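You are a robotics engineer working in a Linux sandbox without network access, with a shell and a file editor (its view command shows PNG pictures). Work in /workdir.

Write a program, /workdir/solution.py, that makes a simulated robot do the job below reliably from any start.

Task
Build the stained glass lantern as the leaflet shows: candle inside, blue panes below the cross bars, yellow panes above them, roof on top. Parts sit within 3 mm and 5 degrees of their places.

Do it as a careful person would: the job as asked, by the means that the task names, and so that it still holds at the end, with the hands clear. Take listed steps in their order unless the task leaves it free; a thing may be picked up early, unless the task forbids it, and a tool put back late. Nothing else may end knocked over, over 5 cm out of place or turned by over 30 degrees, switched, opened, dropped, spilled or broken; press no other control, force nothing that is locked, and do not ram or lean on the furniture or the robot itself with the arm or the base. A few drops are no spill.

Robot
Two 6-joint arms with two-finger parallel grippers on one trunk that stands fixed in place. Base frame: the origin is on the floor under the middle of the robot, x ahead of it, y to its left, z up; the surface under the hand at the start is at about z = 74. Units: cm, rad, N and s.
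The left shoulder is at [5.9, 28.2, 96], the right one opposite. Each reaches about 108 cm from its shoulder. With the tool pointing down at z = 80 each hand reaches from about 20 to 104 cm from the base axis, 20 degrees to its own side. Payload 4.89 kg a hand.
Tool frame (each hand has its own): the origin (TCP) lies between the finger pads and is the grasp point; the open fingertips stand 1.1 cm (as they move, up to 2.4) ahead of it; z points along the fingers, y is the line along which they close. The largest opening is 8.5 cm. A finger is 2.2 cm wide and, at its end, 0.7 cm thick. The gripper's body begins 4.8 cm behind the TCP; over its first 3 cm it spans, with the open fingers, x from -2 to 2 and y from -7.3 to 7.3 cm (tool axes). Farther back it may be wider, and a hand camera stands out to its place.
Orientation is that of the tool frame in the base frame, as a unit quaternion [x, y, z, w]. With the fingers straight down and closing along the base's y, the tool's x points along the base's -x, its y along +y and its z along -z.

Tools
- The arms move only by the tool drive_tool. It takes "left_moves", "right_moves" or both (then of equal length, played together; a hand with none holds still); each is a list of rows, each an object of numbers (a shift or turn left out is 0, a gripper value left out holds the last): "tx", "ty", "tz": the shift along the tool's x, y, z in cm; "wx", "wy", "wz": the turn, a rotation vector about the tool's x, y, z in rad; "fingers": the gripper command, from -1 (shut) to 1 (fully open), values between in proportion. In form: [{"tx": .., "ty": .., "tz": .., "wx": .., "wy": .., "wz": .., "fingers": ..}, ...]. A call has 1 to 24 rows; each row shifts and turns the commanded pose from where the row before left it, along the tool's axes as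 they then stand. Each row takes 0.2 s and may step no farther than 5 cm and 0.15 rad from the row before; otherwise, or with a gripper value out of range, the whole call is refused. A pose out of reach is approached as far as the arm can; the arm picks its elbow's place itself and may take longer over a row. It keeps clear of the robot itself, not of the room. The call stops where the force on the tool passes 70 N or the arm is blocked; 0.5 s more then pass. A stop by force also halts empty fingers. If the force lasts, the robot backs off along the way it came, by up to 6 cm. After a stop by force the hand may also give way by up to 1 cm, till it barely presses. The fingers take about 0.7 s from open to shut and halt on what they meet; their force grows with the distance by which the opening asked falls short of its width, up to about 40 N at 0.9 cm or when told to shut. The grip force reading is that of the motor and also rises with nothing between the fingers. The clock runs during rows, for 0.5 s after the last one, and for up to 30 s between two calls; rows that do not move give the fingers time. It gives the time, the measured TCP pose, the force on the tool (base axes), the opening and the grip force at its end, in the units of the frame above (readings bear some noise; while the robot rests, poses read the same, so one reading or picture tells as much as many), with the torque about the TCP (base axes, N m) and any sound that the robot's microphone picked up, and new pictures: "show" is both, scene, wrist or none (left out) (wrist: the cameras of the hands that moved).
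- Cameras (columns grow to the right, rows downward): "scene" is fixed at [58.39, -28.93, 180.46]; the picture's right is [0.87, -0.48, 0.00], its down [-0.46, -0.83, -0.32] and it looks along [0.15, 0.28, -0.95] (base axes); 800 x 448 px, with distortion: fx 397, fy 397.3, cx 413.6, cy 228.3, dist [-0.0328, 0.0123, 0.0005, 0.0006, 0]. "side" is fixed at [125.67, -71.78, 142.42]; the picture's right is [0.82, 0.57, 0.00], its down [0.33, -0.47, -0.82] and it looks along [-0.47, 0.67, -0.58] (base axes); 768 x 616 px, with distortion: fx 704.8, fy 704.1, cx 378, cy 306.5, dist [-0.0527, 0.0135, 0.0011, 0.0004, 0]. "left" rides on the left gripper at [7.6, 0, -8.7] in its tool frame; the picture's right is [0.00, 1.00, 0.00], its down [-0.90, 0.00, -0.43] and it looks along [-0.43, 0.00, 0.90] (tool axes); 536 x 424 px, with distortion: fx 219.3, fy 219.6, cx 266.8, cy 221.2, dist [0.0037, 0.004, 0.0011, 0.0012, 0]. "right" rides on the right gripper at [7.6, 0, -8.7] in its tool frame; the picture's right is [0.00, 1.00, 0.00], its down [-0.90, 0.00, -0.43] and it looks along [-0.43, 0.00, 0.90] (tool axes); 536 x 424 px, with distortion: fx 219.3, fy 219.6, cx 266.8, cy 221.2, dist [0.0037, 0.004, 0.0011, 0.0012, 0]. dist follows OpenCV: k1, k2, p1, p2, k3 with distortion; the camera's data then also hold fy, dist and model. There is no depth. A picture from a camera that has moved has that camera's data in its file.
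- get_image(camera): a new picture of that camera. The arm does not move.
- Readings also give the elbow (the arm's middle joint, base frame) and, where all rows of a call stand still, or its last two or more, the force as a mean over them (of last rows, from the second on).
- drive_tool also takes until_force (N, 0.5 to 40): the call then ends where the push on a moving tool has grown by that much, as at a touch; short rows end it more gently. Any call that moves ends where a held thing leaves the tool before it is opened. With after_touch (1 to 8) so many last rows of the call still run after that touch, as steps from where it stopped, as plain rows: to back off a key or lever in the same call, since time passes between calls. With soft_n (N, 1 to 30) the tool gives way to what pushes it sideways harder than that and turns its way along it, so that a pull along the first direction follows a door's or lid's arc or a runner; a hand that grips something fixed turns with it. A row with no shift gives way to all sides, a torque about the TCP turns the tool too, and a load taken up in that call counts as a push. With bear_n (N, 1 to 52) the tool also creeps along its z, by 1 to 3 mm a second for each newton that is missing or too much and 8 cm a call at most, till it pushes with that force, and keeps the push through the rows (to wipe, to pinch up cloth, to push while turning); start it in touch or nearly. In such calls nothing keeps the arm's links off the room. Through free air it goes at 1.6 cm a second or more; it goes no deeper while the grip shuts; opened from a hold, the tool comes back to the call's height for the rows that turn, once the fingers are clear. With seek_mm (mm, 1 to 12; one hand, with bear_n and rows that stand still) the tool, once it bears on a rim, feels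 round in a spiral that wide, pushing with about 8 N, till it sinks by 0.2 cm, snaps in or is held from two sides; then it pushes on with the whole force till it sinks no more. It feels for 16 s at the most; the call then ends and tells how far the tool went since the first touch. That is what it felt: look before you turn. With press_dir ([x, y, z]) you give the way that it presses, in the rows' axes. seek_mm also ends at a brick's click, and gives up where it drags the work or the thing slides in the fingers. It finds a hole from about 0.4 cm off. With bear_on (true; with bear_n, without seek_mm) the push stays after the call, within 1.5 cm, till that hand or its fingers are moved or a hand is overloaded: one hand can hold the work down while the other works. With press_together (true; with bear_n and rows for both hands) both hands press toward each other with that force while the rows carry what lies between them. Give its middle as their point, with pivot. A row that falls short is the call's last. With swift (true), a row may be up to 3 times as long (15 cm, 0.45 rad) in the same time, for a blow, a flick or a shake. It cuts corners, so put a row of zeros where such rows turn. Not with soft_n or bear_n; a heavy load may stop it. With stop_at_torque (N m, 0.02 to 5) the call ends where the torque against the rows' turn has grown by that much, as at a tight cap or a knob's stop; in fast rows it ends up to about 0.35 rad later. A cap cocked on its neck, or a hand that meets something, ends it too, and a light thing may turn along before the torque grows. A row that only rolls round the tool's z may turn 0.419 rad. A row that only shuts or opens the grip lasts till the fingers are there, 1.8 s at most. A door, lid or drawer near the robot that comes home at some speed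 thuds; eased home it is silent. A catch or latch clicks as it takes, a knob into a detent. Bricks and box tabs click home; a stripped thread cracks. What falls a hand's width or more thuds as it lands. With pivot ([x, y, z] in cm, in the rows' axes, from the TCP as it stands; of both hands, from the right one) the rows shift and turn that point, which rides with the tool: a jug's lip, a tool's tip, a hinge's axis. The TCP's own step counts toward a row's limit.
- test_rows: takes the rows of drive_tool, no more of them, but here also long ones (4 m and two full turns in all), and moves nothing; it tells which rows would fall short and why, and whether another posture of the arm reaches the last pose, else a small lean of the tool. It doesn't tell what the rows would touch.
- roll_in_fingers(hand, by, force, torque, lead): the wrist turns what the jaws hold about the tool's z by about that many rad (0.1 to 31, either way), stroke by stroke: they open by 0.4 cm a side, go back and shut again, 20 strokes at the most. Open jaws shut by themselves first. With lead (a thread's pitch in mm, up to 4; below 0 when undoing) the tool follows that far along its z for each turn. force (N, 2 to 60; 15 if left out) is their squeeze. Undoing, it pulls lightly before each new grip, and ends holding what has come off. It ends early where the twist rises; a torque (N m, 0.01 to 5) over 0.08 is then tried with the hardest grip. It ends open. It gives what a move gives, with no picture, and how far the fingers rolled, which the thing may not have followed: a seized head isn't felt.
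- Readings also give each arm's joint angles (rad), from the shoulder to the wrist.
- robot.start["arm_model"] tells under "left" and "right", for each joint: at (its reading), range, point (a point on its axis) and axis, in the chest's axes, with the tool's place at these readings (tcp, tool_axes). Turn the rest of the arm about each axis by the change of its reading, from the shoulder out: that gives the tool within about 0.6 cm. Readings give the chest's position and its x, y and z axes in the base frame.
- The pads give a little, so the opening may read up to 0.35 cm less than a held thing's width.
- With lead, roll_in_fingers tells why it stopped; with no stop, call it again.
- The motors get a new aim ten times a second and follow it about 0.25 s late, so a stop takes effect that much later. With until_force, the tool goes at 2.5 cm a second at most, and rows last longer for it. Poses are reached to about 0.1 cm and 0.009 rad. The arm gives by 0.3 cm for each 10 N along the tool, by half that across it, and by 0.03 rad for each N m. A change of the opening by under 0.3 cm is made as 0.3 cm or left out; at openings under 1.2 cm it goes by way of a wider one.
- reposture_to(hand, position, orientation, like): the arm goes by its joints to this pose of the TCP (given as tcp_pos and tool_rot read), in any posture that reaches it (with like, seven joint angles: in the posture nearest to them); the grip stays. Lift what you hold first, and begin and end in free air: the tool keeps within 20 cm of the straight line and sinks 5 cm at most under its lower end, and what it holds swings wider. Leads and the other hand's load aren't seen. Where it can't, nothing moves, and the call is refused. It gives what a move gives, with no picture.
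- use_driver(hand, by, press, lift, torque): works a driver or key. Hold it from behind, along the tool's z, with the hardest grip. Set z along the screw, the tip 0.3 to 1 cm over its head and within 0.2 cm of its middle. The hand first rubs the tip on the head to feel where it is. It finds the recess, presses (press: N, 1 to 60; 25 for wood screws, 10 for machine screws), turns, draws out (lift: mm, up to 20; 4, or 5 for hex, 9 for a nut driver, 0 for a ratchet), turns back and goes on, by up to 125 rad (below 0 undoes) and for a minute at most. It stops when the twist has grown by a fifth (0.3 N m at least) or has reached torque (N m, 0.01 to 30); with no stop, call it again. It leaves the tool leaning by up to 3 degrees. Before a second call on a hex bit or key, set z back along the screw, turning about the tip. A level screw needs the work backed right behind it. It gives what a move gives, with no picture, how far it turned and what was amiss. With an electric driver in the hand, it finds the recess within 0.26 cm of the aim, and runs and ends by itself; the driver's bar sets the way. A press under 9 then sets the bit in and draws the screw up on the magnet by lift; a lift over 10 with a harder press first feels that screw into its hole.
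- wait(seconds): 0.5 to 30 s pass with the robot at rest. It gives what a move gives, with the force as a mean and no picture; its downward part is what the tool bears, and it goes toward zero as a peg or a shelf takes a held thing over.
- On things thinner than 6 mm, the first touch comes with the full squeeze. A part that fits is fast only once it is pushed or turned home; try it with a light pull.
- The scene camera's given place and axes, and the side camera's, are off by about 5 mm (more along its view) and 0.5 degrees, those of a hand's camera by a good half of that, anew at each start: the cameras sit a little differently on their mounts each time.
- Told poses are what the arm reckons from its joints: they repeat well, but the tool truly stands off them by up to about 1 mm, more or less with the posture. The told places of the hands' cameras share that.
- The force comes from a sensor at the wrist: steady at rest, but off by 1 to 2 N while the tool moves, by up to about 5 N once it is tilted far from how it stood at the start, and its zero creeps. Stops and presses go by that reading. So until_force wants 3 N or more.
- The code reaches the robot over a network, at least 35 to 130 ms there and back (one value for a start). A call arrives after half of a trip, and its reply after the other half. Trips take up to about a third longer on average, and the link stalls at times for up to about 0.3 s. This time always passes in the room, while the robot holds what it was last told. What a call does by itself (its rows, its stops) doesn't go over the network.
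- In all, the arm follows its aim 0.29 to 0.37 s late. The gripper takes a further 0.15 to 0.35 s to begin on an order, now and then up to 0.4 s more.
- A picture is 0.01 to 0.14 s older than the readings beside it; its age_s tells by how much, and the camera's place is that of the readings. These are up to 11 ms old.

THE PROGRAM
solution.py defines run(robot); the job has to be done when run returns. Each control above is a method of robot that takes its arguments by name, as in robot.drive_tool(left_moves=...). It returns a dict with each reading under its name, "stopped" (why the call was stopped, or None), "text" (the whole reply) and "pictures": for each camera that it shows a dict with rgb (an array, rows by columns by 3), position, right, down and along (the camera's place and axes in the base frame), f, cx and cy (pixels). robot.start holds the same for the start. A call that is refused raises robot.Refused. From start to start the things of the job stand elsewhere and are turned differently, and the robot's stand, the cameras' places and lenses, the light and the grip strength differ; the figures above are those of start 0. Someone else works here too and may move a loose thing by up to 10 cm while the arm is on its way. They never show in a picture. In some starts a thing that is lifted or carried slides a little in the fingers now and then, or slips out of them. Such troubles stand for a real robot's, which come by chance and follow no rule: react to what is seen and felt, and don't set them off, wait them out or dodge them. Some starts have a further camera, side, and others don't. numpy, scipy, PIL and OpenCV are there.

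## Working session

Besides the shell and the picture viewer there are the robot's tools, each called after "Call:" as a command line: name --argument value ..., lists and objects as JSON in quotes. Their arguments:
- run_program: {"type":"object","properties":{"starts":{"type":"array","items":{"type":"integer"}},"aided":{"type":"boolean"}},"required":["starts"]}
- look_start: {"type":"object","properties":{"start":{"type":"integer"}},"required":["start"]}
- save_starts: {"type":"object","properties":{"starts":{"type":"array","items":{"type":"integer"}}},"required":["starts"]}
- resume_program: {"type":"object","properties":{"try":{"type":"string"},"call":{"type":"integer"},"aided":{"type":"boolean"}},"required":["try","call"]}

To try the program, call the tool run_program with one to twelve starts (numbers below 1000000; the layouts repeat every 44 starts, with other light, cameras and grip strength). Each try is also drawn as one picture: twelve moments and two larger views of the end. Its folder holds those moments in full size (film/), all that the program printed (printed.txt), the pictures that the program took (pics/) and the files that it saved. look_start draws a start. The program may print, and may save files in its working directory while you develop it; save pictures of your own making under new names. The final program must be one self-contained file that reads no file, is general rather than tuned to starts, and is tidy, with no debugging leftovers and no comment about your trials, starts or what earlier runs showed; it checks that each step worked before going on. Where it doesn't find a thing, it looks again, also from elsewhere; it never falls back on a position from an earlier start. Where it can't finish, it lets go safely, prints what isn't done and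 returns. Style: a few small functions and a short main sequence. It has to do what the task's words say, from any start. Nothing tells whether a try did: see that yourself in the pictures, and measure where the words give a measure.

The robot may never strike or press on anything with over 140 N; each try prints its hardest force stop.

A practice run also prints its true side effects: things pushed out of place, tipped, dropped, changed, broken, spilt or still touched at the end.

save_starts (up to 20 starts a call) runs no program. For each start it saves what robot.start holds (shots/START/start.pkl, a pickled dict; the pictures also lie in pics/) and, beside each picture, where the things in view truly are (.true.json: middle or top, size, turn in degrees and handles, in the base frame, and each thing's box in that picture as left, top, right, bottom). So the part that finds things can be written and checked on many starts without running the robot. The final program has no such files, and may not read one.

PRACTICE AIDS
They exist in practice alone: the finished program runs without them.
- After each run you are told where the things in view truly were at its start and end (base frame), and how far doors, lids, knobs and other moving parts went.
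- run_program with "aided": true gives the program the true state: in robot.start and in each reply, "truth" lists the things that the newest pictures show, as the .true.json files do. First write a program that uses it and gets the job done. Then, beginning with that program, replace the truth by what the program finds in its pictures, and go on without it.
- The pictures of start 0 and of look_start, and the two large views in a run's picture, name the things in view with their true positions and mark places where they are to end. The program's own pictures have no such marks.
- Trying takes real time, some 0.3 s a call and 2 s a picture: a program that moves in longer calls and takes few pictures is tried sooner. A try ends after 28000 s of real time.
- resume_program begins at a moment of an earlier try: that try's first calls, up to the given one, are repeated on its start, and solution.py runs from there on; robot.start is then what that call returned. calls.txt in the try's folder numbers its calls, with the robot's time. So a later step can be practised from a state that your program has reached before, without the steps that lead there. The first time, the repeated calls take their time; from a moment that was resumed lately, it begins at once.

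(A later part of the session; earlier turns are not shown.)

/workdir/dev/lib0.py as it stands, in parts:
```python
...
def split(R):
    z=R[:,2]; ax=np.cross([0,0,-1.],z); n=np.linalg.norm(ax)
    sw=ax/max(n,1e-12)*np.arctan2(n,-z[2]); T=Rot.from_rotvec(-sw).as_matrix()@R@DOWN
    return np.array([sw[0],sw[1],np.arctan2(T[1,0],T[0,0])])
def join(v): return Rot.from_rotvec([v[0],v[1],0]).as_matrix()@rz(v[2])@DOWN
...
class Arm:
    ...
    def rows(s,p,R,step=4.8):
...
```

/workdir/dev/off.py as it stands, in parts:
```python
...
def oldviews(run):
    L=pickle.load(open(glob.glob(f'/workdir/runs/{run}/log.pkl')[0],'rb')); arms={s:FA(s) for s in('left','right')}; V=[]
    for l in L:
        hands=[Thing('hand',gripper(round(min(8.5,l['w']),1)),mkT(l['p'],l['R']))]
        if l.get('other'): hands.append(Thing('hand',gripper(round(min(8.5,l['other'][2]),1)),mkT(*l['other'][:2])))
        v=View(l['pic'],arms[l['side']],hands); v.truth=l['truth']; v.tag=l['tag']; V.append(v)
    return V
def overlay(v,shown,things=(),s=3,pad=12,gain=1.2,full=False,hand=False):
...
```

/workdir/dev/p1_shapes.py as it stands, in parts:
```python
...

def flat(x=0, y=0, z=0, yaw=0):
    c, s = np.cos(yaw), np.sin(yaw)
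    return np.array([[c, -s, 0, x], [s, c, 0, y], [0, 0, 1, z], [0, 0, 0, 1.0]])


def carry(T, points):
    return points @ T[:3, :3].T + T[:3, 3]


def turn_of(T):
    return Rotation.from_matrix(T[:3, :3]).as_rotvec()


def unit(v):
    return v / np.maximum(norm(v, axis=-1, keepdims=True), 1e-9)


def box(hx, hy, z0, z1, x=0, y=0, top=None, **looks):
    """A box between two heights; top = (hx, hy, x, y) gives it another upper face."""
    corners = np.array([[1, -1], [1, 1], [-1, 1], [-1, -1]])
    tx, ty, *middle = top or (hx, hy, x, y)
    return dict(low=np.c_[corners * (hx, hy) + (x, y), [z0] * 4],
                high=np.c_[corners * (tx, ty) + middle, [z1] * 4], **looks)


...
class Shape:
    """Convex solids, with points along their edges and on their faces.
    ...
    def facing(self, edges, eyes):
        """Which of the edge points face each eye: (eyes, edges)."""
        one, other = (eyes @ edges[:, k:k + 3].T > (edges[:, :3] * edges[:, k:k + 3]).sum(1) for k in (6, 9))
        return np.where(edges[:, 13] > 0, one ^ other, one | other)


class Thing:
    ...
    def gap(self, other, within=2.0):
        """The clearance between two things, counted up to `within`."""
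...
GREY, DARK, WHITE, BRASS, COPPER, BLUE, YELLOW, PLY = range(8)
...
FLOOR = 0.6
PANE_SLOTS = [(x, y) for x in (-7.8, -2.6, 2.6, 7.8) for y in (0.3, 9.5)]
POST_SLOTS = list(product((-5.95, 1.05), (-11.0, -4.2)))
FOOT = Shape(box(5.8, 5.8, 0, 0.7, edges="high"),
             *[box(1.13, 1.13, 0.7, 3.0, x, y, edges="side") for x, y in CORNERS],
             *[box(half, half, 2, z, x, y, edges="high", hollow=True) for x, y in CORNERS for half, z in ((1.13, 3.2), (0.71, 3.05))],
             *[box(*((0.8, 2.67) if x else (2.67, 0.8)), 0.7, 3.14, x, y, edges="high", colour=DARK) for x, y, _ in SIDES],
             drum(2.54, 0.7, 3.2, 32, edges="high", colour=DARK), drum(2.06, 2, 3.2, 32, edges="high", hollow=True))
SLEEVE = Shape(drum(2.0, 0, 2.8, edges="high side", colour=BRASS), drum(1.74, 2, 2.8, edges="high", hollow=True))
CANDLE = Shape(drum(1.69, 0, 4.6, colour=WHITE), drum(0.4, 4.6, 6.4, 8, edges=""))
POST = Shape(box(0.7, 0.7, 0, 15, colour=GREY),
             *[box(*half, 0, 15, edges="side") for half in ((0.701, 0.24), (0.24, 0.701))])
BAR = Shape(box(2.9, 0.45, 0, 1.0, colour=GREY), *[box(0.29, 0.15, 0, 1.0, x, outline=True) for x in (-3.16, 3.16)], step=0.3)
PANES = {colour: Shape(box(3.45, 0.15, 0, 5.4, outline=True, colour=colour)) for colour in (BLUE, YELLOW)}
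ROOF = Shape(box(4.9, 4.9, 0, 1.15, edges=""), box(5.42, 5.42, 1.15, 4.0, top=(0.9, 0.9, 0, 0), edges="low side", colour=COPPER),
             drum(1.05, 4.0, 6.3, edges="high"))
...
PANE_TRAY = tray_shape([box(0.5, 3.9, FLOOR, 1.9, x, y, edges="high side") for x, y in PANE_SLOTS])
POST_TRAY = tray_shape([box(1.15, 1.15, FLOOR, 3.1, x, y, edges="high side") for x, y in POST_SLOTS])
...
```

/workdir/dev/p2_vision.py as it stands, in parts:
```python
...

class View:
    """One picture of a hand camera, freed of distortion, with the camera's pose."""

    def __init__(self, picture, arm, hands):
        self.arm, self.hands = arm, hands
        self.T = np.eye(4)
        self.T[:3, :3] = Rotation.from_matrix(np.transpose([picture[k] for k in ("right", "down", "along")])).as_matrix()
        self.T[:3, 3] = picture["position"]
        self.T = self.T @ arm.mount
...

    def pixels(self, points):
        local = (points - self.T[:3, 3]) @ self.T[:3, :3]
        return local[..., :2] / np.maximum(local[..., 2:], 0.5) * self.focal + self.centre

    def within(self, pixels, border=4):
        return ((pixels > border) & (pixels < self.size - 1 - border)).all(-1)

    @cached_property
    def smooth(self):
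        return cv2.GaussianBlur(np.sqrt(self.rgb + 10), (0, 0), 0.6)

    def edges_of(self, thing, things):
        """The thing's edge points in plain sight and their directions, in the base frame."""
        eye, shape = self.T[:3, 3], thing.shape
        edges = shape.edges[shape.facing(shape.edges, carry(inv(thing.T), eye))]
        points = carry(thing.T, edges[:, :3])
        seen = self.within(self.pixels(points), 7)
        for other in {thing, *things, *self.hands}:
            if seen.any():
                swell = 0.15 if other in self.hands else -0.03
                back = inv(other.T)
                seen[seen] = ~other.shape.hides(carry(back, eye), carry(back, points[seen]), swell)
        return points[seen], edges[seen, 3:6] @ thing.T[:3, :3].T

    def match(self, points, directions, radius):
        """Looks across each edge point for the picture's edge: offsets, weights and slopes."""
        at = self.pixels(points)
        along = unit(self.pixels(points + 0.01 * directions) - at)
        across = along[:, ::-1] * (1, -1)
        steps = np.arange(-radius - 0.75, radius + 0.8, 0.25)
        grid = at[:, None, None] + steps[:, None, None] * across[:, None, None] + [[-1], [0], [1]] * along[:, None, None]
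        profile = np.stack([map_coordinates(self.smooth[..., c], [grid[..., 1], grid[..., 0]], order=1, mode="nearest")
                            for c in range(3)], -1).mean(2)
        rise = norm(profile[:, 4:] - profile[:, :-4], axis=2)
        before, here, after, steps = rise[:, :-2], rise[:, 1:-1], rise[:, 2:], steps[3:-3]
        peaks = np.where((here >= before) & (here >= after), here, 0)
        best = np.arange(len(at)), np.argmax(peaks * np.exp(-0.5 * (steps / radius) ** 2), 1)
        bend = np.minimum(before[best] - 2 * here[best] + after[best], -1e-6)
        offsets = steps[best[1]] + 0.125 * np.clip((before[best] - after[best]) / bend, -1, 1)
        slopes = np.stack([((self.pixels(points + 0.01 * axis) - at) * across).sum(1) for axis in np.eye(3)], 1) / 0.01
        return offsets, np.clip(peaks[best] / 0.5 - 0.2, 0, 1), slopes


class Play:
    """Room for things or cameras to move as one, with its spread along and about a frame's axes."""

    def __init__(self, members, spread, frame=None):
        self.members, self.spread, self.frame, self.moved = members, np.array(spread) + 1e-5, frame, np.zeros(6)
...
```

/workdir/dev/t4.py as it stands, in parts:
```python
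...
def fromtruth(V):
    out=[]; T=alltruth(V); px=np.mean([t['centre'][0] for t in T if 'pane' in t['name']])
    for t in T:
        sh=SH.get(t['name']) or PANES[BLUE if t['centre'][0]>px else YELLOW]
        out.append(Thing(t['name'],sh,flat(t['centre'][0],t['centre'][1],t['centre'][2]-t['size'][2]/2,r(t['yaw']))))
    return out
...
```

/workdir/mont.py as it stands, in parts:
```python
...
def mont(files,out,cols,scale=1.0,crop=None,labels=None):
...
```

View /tmp/a.png

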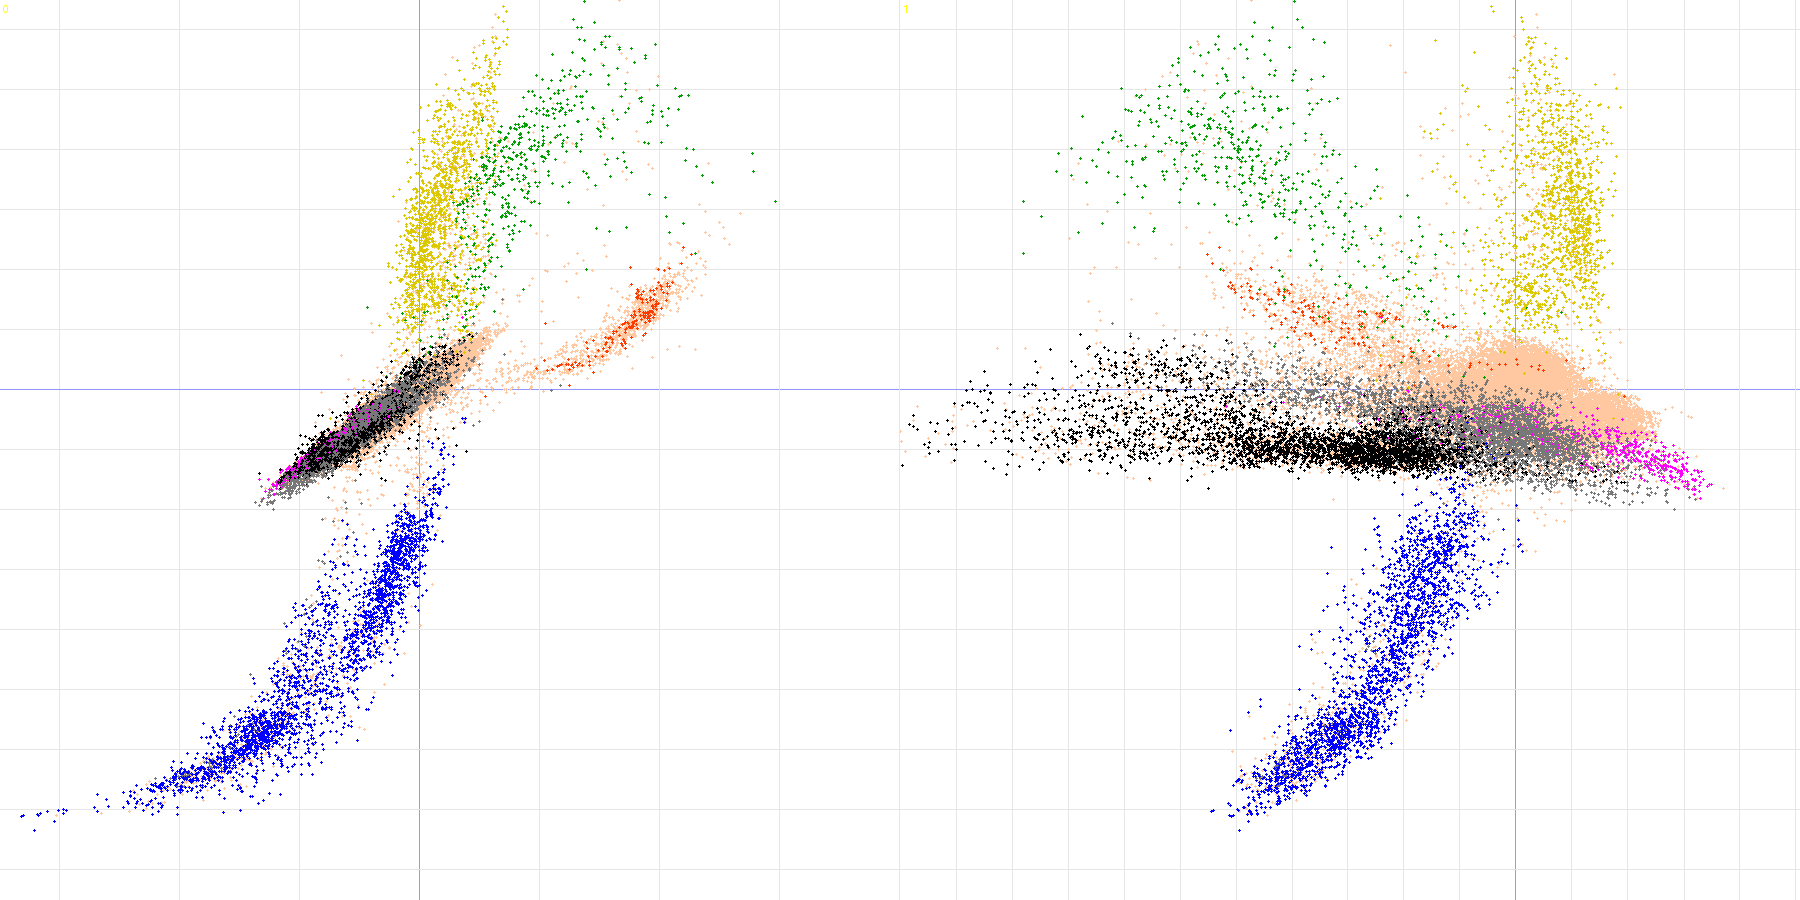

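```bash
cd /workdir/dev; python - <<'E'
s=open('p2_vision.py').read()
s=s.replace('''    def edges_of(self, thing, things):''','''    @cached_property
    def lines(self):
        """How surely an edge passes each pixel, as a vector at twice the angle of its normal."""
        gx, gy = (cv2.Sobel(self.smooth, cv2.CV_32F, *order) / 8 for order in ((1, 0), (0, 1)))
        xx, yy, xy = (cv2.GaussianBlur((a * b).sum(2), (0, 0), 0.7) for a, b in ((gx, gx), (gy, gy), (gx, gy)))
        return np.dstack([xx - yy, 2 * xy]) / (xx + yy + 0.08)[..., None]

    @cached_property
    def tints(self):
        """Redness, blueness and brightness at each pixel."""
        red, green, blue = cv2.split(np.log(cv2.GaussianBlur(self.rgb, (0, 0), 1) + 8))
        return np.dstack([red - green, blue - green, green])

    def table_tint(self):
        points = np.array(list(product(np.arange(68, 104.0), np.arange(-56, 28.0), [TABLE])))
        u, v = self.pixels(points).T.astype(int).clip(0, self.size[:, None] - 1)
        return np.median(self.tints[v, u][self.uncovered([])[v, u] > 0], axis=0)

    @cached_property
    def colours(self):
        """How well each pixel suits each colour class, judged against the table's wood."""
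        red, blue, light = cv2.split(self.tints - np.float32([*self.arm.wood, self.table_tint()[2]]))
        rust = red + blue / 2
        return np.dstack([ramp(blue - 0.5 * light.clip(0, 0.3), -0.05, 0.15) * ramp(blue, 0.45, 0.35),
                          ramp(light, 0, -0.5) * ramp(blue, -0.15, 0.1) * ramp(blue, 0.45, 0.35),
                          ramp(light, -0.3, 0.45) * ramp(blue, 0.03, 0.2),
                          ramp(blue, -0.2, -0.45) * ramp(light, 0.2, -0.2) * ramp(rust, 0.12, 0),
                          ramp(rust, 0.06, 0.18) * ramp(blue, 0.2, 0.05),
                          ramp(blue, 0.3, 0.5),
                          ramp(blue, -0.15, -0.35) * ramp(light, -0.7, -0.3) * ramp(rust, 0.05, -0.05),
                          ramp(blue, 0.03, 0.1) * ramp(light, -0.1, 0.15)])

    def uncovered(self, things):
        """1 where neither a hand nor one of the things fills the picture."""
        mask = np.zeros(self.size[::-1], np.float32)
        mask[3:-3, 3:-3] = 1
        for thing in [*things, *self.hands]:
            for corners in thing.shape.corners[thing.name == "tray":]:
                points = carry(thing.T, corners)
                if ((points - self.T[:3, 3]) @ self.T[:3, 2]).min() > 1:
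                    outline = cv2.convexHull(self.pixels(points).round().astype(np.int32))
                    cv2.polylines(cv2.fillConvexPoly(mask, outline, 0), [outline], True, 0, 3)
        return mask

    def edges_of(self, thing, things):''')
s=s.replace('''class View:''','''def ramp(value, none, full):
    return np.clip((value - none) / (full - none), 0, 1)


class View:''')
s+='''class Search:
    """Rates poses of a shape by the edges and colours that the known things leave unexplained."""

    def __init__(self, views, things):
        self.views, self.maps = views, {}
        self.masks = [view.uncovered(things) for view in views]

    def line_maps(self, blur):
        if blur not in self.maps:
            self.maps[blur] = [cv2.GaussianBlur(view.lines * mask[..., None], (0, 0), blur)
                               for view, mask in zip(self.views, self.masks)]
        return self.maps[blur]

    def rate(self, shape, poses, blur=0.5, edges=120):
        edges, spots = shape.edges[::1 + len(shape.edges) // edges], shape.spots[::1 + len(shape.spots) // 150]
        classes, sums = spots[:, 6].astype(int), np.zeros((5, len(poses)))
        for view, mask, lines in zip(self.views, self.masks, self.line_maps(blur)):
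            chosen = np.flatnonzero(view.within(view.pixels(poses[:, :3] @ np.r_[shape.middle, 1]), 0))
            for part in np.array_split(chosen, 1 + len(chosen) // 1500):
                M = np.float32(inv(view.T) @ poses[part])[:, :3]
                eyes = -np.einsum("kji,kj->ki", M[..., :3], M[..., 3])
                (x, y, z), at = self.project(view, M, edges)
                dx, dy, dz = np.moveaxis(M[..., :3] @ np.float32(edges[:, 3:6].T), 1, 0)
                nx, ny = y * dz - z * dy, z * dx - x * dz
                length = np.sqrt(nx * nx + ny * ny) + 1e-6
                weight, line = shape.facing(edges, eyes) * length / (z * z + 100), lines[at]
                sums[0, part] += (weight * (line[..., 0] * (nx * nx - ny * ny) + line[..., 1] * 2 * nx * ny) / length ** 2).sum(1)
                sums[1, part] += (weight * (0.85 * mask[at] + 0.15)).sum(1)
                _, at = self.project(view, M, spots)
                weight = mask[at] * (unit(eyes - shape.middle) @ spots[:, 3:6].T).clip(0)
                sums[2, part] += (weight * view.colours[(*at, classes)]).sum(1)
                sums[3, part] += weight.sum(1)
        return sums[0] / (sums[1] + 0.05) * (0.25 + 0.75 * sums[2] / (sums[3] + 0.5))

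    @staticmethod
    def project(view, M, rows):
        x, y, z = np.moveaxis(M[..., :3] @ np.float32(rows[:, :3].T) + M[..., 3:], 1, 0)
        z = z.clip(1)
        return (x, y, z), tuple((c / z * float(view.focal[k]) + float(view.centre[k] + 0.5)).astype(np.int32).clip(0, view.size[k] - 1)
                                for k, c in ((1, y), (0, x)))

    def best(self, shape, poses, step, count=1):
        """The best matches near the given poses, which lie a step apart: [(rating, pose)]."""
        blur, found = round(2.5 * step, 1), []
        rating = self.rate(shape, poses, blur, 60)
        while len(found) < count + 3 and rating.max() > 0:
            T, reach = poses[rating.argmax()], step
            rating[norm(poses[:, :2, 3] - T[:2, 3], axis=1) < 3 * step] = 0
            for shrink in (1, 0.5, 0.25):
                near = around(T, step * shrink, 1.5, step * shrink / 2, norm(shape.half[:2]))
                scores = self.rate(shape, near, max(0.5, blur * shrink / 2))
                T = near[scores.argmax()]
            found.append((scores.max(), T))
        return sorted(found, key=lambda match: -match[0])


'''
open('p2_vision.py','w').write(s)
E
echo
```

```text
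(no output)
```

```bash
cd /workdir/dev; python - <<'E'
s=open('p1_shapes.py').read()
a=s.index("def flat("); b=s.index("def carry")
s=s[:a]+'''def flat(x=0, y=0, z=0, yaw=0):
    """An upright pose, or an array of them."""
    x, y, z, yaw = np.broadcast_arrays(x, y, z, yaw)
    c, s, zero = np.cos(yaw), np.sin(yaw), 0.0 * x
    return np.stack([c, -s, zero, x, s, c, zero, y, zero, zero, zero + 1, z, zero, zero, zero, zero + 1], -1).reshape(*x.shape, 4, 4)


def around(T, pivot, shifts, turns):
    """The pose shifted over a level grid and turned about an upright through the pivot."""
    x, y, yaw = (a.ravel() for a in np.meshgrid(shifts, shifts, turns))
    return flat(x + pivot[0], y + pivot[1], 0, yaw) @ flat(-pivot[0], -pivot[1]) @ T


'''+s[b:]
open('p1_shapes.py','w').write(s)
s=open('p2_vision.py').read()
a=s.index("    def best(self")
s=s[:a]+'''    def best(self, shape, poses, step, tries=4):
        """The best matches near the given poses, which lie a step apart: [(rating, pose)]."""
        rating, middles, found = self.rate(shape, poses, 2.5 * step, 60), poses[:, :3] @ np.r_[shape.middle, 1], []
        while len(found) < tries and rating.max(initial=0) > 0:
            T = poses[rating.argmax()]
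            rating[norm(middles - middles[rating.argmax()], axis=1) < 2.1 * step] = 0
            for fine in (step / 2, step / 4):
                shifts = fine * np.arange(-2, 3)
                near = around(T, carry(T, shape.middle), shifts, shifts / norm(shape.half))
                scores = self.rate(shape, near)
                T = near[scores.argmax()]
            found.append((scores.max(), T))
        return sorted(found, key=lambda match: -match[0])

    def tinted(self, colour, points):
        """How well the pictures suit a colour class at the points."""
        total, count = np.zeros(len(points)), 0.3
        for view, mask in zip(self.views, self.masks):
            u, v = view.pixels(points).T.astype(int).clip(0, view.size[:, None] - 1)
            total, count = total + mask[v, u] * cv2.blur(view.colours[..., colour], (3, 3))[v, u], count + mask[v, u]
        return total / count


'''
open('p2_vision.py','w').write(s)
E
cat > t5.py <<'E'
exec(open('/workdir/dev/t4.py').read().split("if __name__")[0])
def loaded(tray,items): 
    return Shape(*tray,*items,step=.8)
def solids_at(x,y,c): return box(.15,3.45,FLOOR,FLOOR+5.4,x,y,outline=True,colour=c)
rim=[box(10.1, 13.8, 0, 0.85, edges="high")]
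LP=Shape(*rim,*[solids_at(x,y,BLUE if x>0 else YELLOW) for x,y in PANE_SLOTS],step=.8)
LQ=Shape(box(10.1, 13.8, 0, 0.85, edges="high",colour=PLY),*[box(.7,.7,3,15.6,x,y,edges='side') for x,y in POST_SLOTS],*[box(1.15,1.15,.85,3.1,x,y,edges='high side') for x,y in POST_SLOTS],step=.8)
def floor(trays,x,y):
    P=np.c_[x,y,0*x+74.3]; on=np.zeros(len(x),bool)
    for t in trays: on|=(abs(carry(inv(t.T),P)[:,:2])<(10.4,14.1)).all(1)
    return 74+.6*on
def sweep(S,shape,trays,colour,h,turn,step=.6,tries=4):
    x,y=(a.ravel() for a in np.meshgrid(np.arange(trays[0].T[0,3]-16,trays[0].T[0,3]+24,step),np.arange(trays[1].T[1,3]-22,trays[0].T[1,3]+22,step)))
    z=floor(trays,x,y); c=S.tinted(colour,np.c_[x,y,z+h]); k=np.argsort(-c)[:1500]; k=k[c[k]>.1]
    yaws=np.arange(0,turn,step/norm(shape.half)*1.2)
    return S.best(shape,flat(x[k,None],y[k,None],z[k,None],yaws).reshape(-1,4,4),step,tries),len(k)
if __name__=='__main__':
  ims=[]
  for s in map(int,sys.argv[1:]):
    V=oldviews(f'007_start{s}'); V=V[:3]+V[5:11]; tr=fromtruth(V); t0=time.time()
    for side in('left','right'):
        Vs=[v for v in V if v.arm.side==side]; Vs[0].arm.wood=np.median([v.table_tint()[:2] for v in Vs],0)
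    S=Search(V,[]); out=[]
    trays=[]
    for sh,real,y0 in((LP,PANE_TRAY,8),(LQ,POST_TRAY,-38)):
        x,y,a=np.meshgrid(np.arange(66,96,1.2),np.arange(y0-20,y0+20,1.2),np.arange(-.35,.36,.07))
        f=S.best(sh,flat(x,y,74,a).reshape(-1,4,4),1.2,2); trays.append(Thing('tray',real,f[0][1])); out.append(f'tray {f[0][0]:.2f}/{f[-1][0]:.2f} {f[0][1][:2,3].round(1)}')
    th=trays+[Thing('pane',PANES[BLUE if x>0 else YELLOW],trays[0].T@flat(x,y,.6,QUARTER)) for x,y in PANE_SLOTS]+[Thing('post',POST,trays[1].T@flat(x,y,.6)) for x,y in POST_SLOTS]
    out.append(f't={time.time()-t0:.1f}')
    for name,sh,c,h,turn,n in(('foot',FOOT,DARK,3,QUARTER,1),('roof',ROOF,COPPER,1.5,QUARTER,1),('sleeve',SLEEVE,BRASS,2,.01,1),('candle',CANDLE,WHITE,3.5,.01,1),('bar',BAR,GREY,.8,np.pi,4)):
        S=Search(V,th); f,k=sweep(S,sh,trays,c,h,turn,tries=4*n); keep=[]
        for sc,T in f:
            t=Thing(name,sh,T)
            if all(t.gap(o)>-.1 for _,o in keep): keep.append((sc,t))
        th+=[t for _,t in keep[:n]]; out.append(f'{name}({k}) '+' '.join(f'{sc:.2f}' for sc,_ in keep[:n+2]))
    err=[min(norm(t.middle-o.middle) for o in th if o.shape is t.shape) for t in tr]
    print(s,f't={time.time()-t0:.1f}',*out,'\n    err',' '.join(f'{t.name.split()[1][:4]}:{e:.1f}' for t,e in zip(tr,err) if e>.35))
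    ims+=[overlay(V[0],th,th,s=1.7,full=True)[60:500],overlay(V[7],th,th,s=1.7,full=True)[60:500]]
  mont(ims[:8],'/tmp/a.png',2)
E
python t5.py 0 5 7 8 12 13 15 17 32 37
```

```text
0 t=3.0 tray 0.54/0.26 [77.1 12. ] tray 0.26/0.15 [ 78.3 -34. ] t=0.9 foot(1500) 0.49 roof(379) 0.59 0.52 sleeve(48) 0.74 candle(1500) 0.60 0.16 0.11 bar(1500) 0.47 0.42 0.41 0.39 0.39 0.39 
    err foot:0.5 bar:0.9 bar:0.4 post:0.5 bar:0.4 post:0.4
5 t=2.9 tray 0.51/0.26 [76.8 17.4] tray 0.24/0.17 [ 78.9 -28.9] t=0.9 foot(1500) 0.36 roof(432) 0.54 sleeve(59) 0.60 candle(1500) 0.67 0.16 0.09 bar(1500) 0.39 0.36 0.34 0.34 0.33 0.31 
    err bar:5.1 bar:1.7
7 t=2.8 tray 0.44/0.24 [82.2  6.6] tray 0.24/0.18 [ 82.2 -39.1] t=0.8 foot(1500) 0.50 roof(388) 0.59 sleeve(55) 0.66 candle(1500) 0.33 0.13 0.09 bar(1500) 0.37 0.36 0.36 0.35 0.33 0.32 
    err bar:0.4 post:0.4 bar:5.3 post:0.5
8 t=2.8 tray 0.46/0.26 [81.9 -3. ] tray 0.26/0.12 [ 84.6 -49.9] t=0.8 foot(1500) 0.53 roof(369) 0.62 0.62 sleeve(59) 0.77 0.06 candle(1500) 0.57 0.20 0.13 bar(1500) 0.47 0.41 0.40 0.40 0.38 0.38 
    err foot:0.4 bar:10.9 bar:0.4
12 t=3.0 tray 0.51/0.25 [82.2 18.3] tray 0.20/0.20 [ 84.3 -28.9] t=0.8 foot(1500) 0.39 roof(368) 0.50 sleeve(63) 0.62 candle(1500) 0.35 0.11 0.09 bar(1500) 0.46 0.44 0.41 0.40 0.39 0.39 
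    err pane:0.4 bar:1.7 bar:7.5 pane:0.4 pane:0.5 bar:7.9
13 t=3.0 tray 0.55/0.28 [78.   7.5] tray 0.21/0.16 [ 77.1 -39.4] t=0.8 foot(1500) 0.51 roof(376) 0.64 0.60 sleeve(46) 0.73 candle(1500) 0.62 0.12 0.12 bar(1500) 0.49 0.41 0.40 0.34 0.33 0.32 
    err foot:0.4 slee:0.4 cand:0.5 bar:0.9 post:0.4 bar:5.1 post:0.4
15 t=2.9 tray 0.38/0.20 [87.  12.6] tray 0.24/0.17 [ 87. -34.] t=0.8 foot(1352) 0.44 roof(391) 0.47 sleeve(69) 0.57 candle(1500) 0.22 0.09 0.09 bar(1500) 0.44 0.28 0.27 0.27 0.26 0.24 
    err foot:0.4 pane:0.4 pane:0.4 bar:1.0 pane:0.4 pane:0.4 bar:0.5 post:0.4 pane:0.4 pane:0.4 bar:5.1 post:0.5
17 t=2.9 tray 0.49/0.24 [77.1  6.9] tray 0.24/0.16 [ 77.1 -39.1] t=0.9 foot(1500) 0.49 roof(404) 0.61 0.61 sleeve(44) 0.74 candle(1500) 0.51 0.16 0.11 bar(1500) 0.52 0.39 0.38 0.38 0.33 0.33 
    err bar:1.0
32 t=2.7 tray 0.53/0.25 [77.4  7.2] tray 0.28/0.18 [ 77.4 -39.4] t=0.8 foot(1500) 0.52 roof(390) 0.63 sleeve(45) 0.75 candle(1500) 0.63 0.10 0.10 bar(1500) 0.48 0.44 0.43 0.41 0.40 0.40 
    err foot:0.4 slee:0.5 cand:0.5 post:0.4 pane:0.4 pane:0.4 bar:0.8 pane:0.4 pane:0.4 bar:11.8 post:0.4 pane:0.4 pane:0.4 bar:0.7
37 t=2.9 tray 0.52/0.26 [87.3  6.9] tray 0.22/0.12 [ 89.4 -40. ] t=0.8 foot(1105) 0.52 roof(369) 0.57 sleeve(93) 0.72 candle(1295) 0.51 0.11 0.09 bar(1500) 0.35 0.33 0.31 0.28 0.28 0.23 
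    err foot:0.4 slee:0.4 cand:0.4 bar:9.2 bar:0.5 bar:0.4
```

View /tmp/a.png

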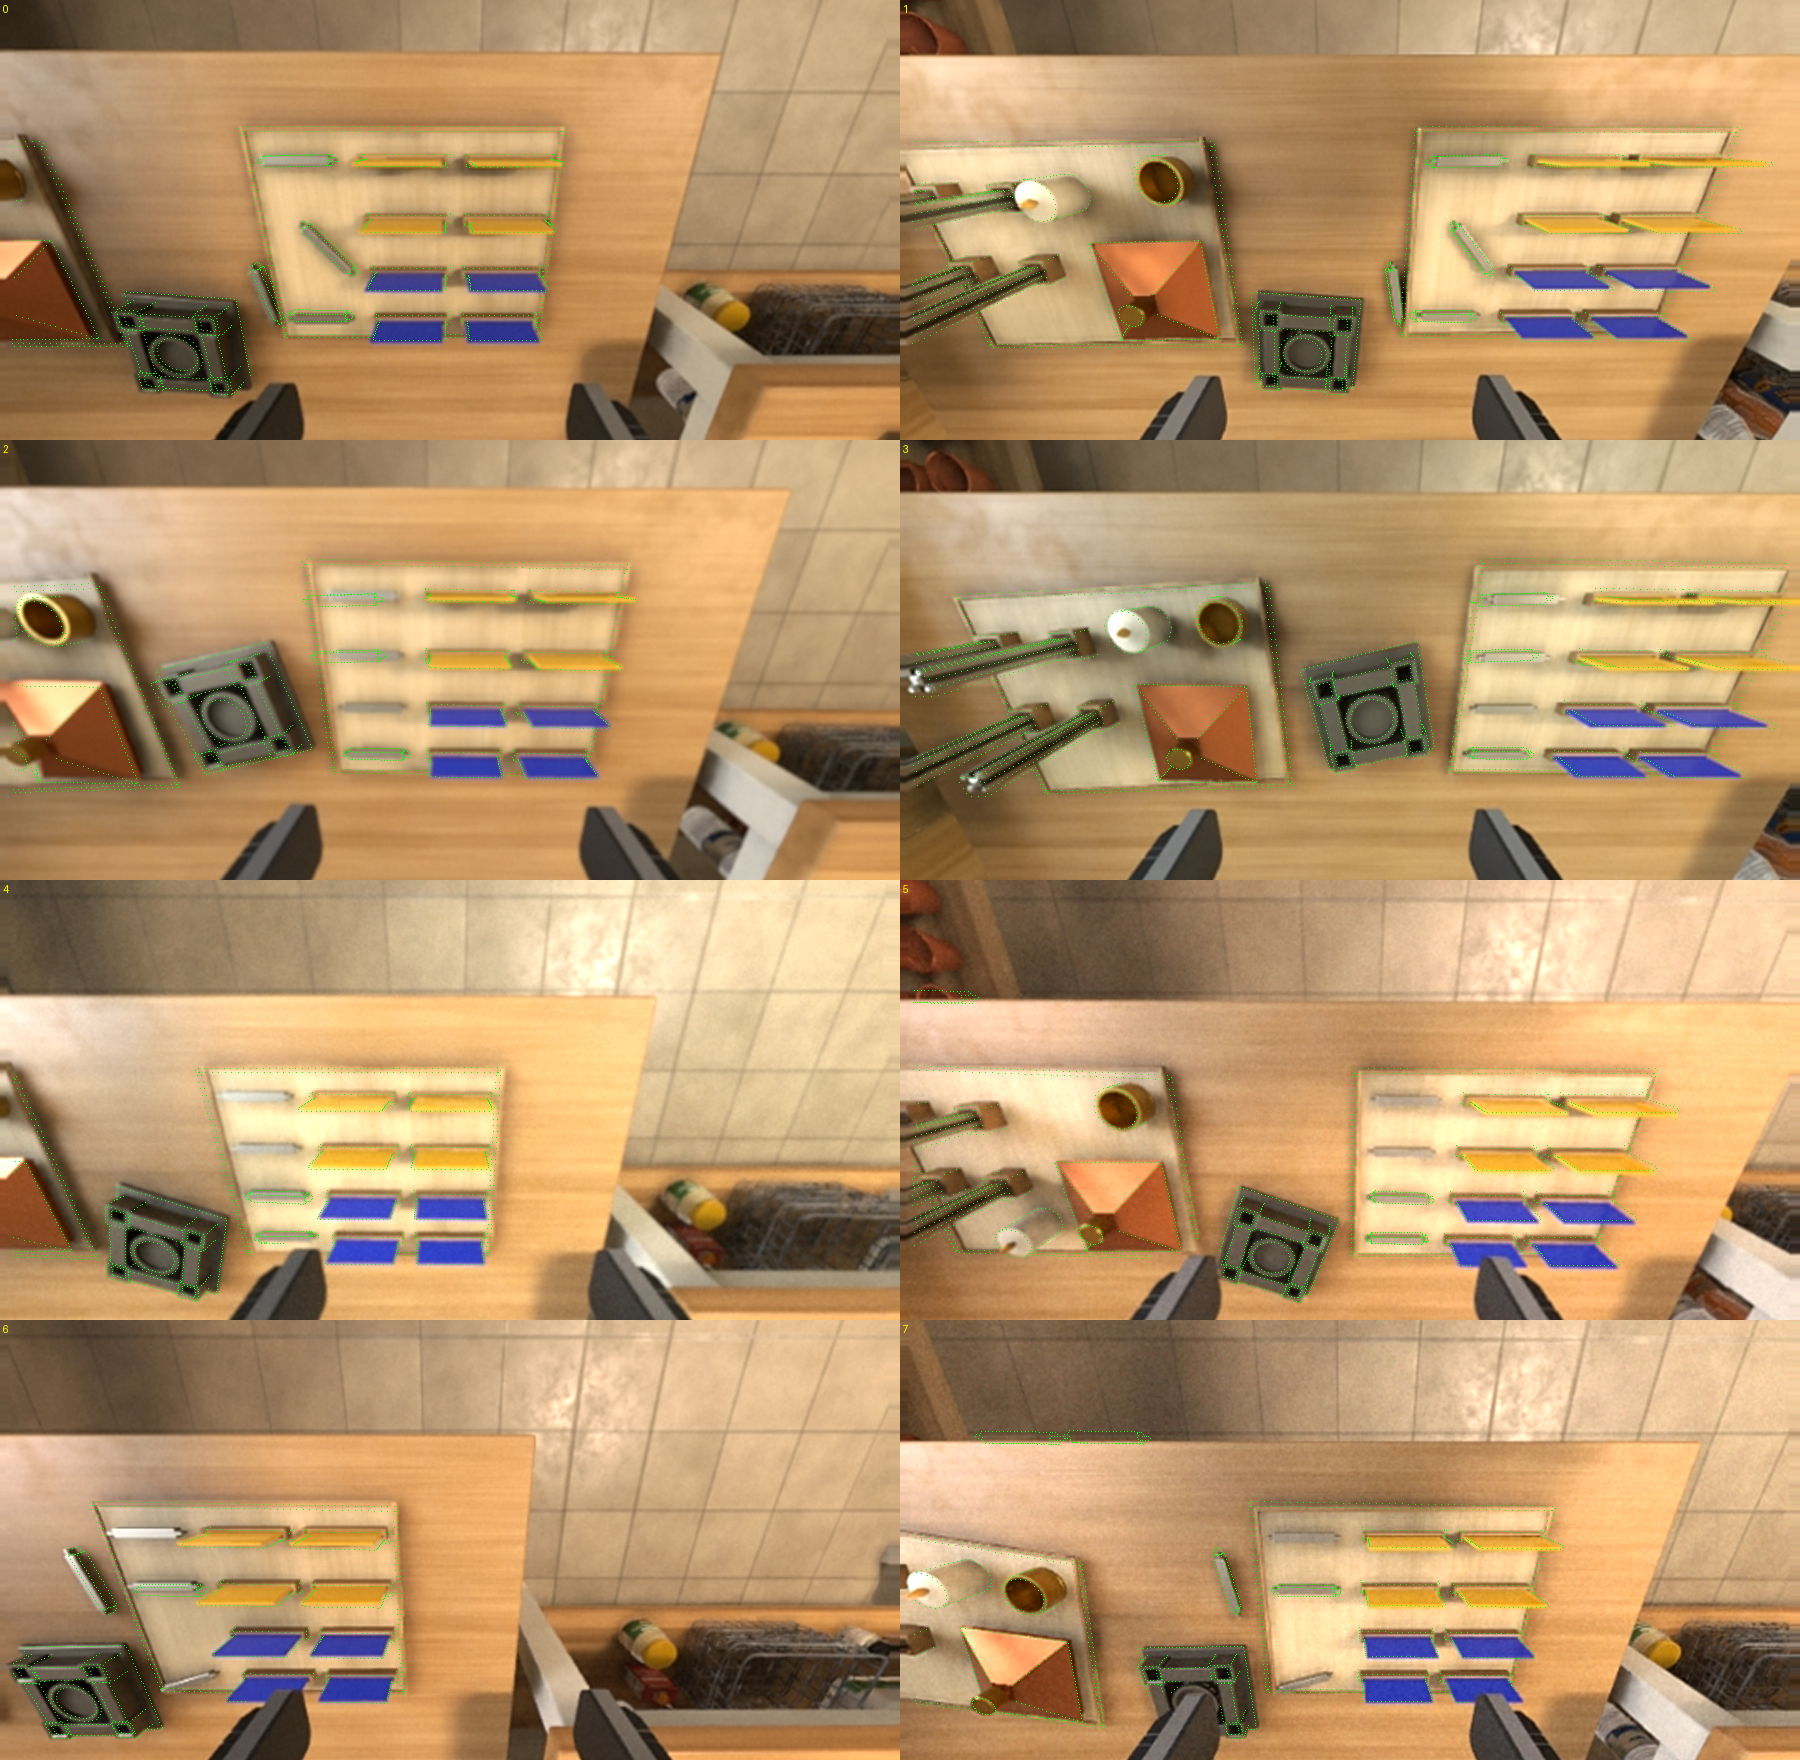

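```bash
cd /workdir/dev; cat > t6.py <<'E'
exec(open('/workdir/dev/t4.py').read().split("if __name__")[0])
ims=[]
for s,i in ((5,9),(7,0),(12,9),(13,9),(17,9),(32,9),(8,9),(15,9)):
    V=oldviews(f'007_start{s}'); v=V[i]; v.arm.wood=v.table_tint()[:2]
    red,blue,light=cv2.split(v.tints-np.float32(v.table_tint()))
    x0=90 if i==0 else 180; c=(slice(70,290),slice(x0,x0+220))
    g=lambda f,lo,hi: cv2.cvtColor((ramp(f,lo,hi)*255).astype(np.uint8),cv2.COLOR_GRAY2RGB)[c]
    ims+=[v.rgb.astype(np.uint8)[c],g(blue,-.1,.35),g(blue-.5*red-.25*light,-.1,.45),g(v.colours[...,0],0,1)]
mont(ims,'/tmp/a.png',8,1.05,labels=['']*len(ims))
E
python t6.py
```

```text
(no output)
```

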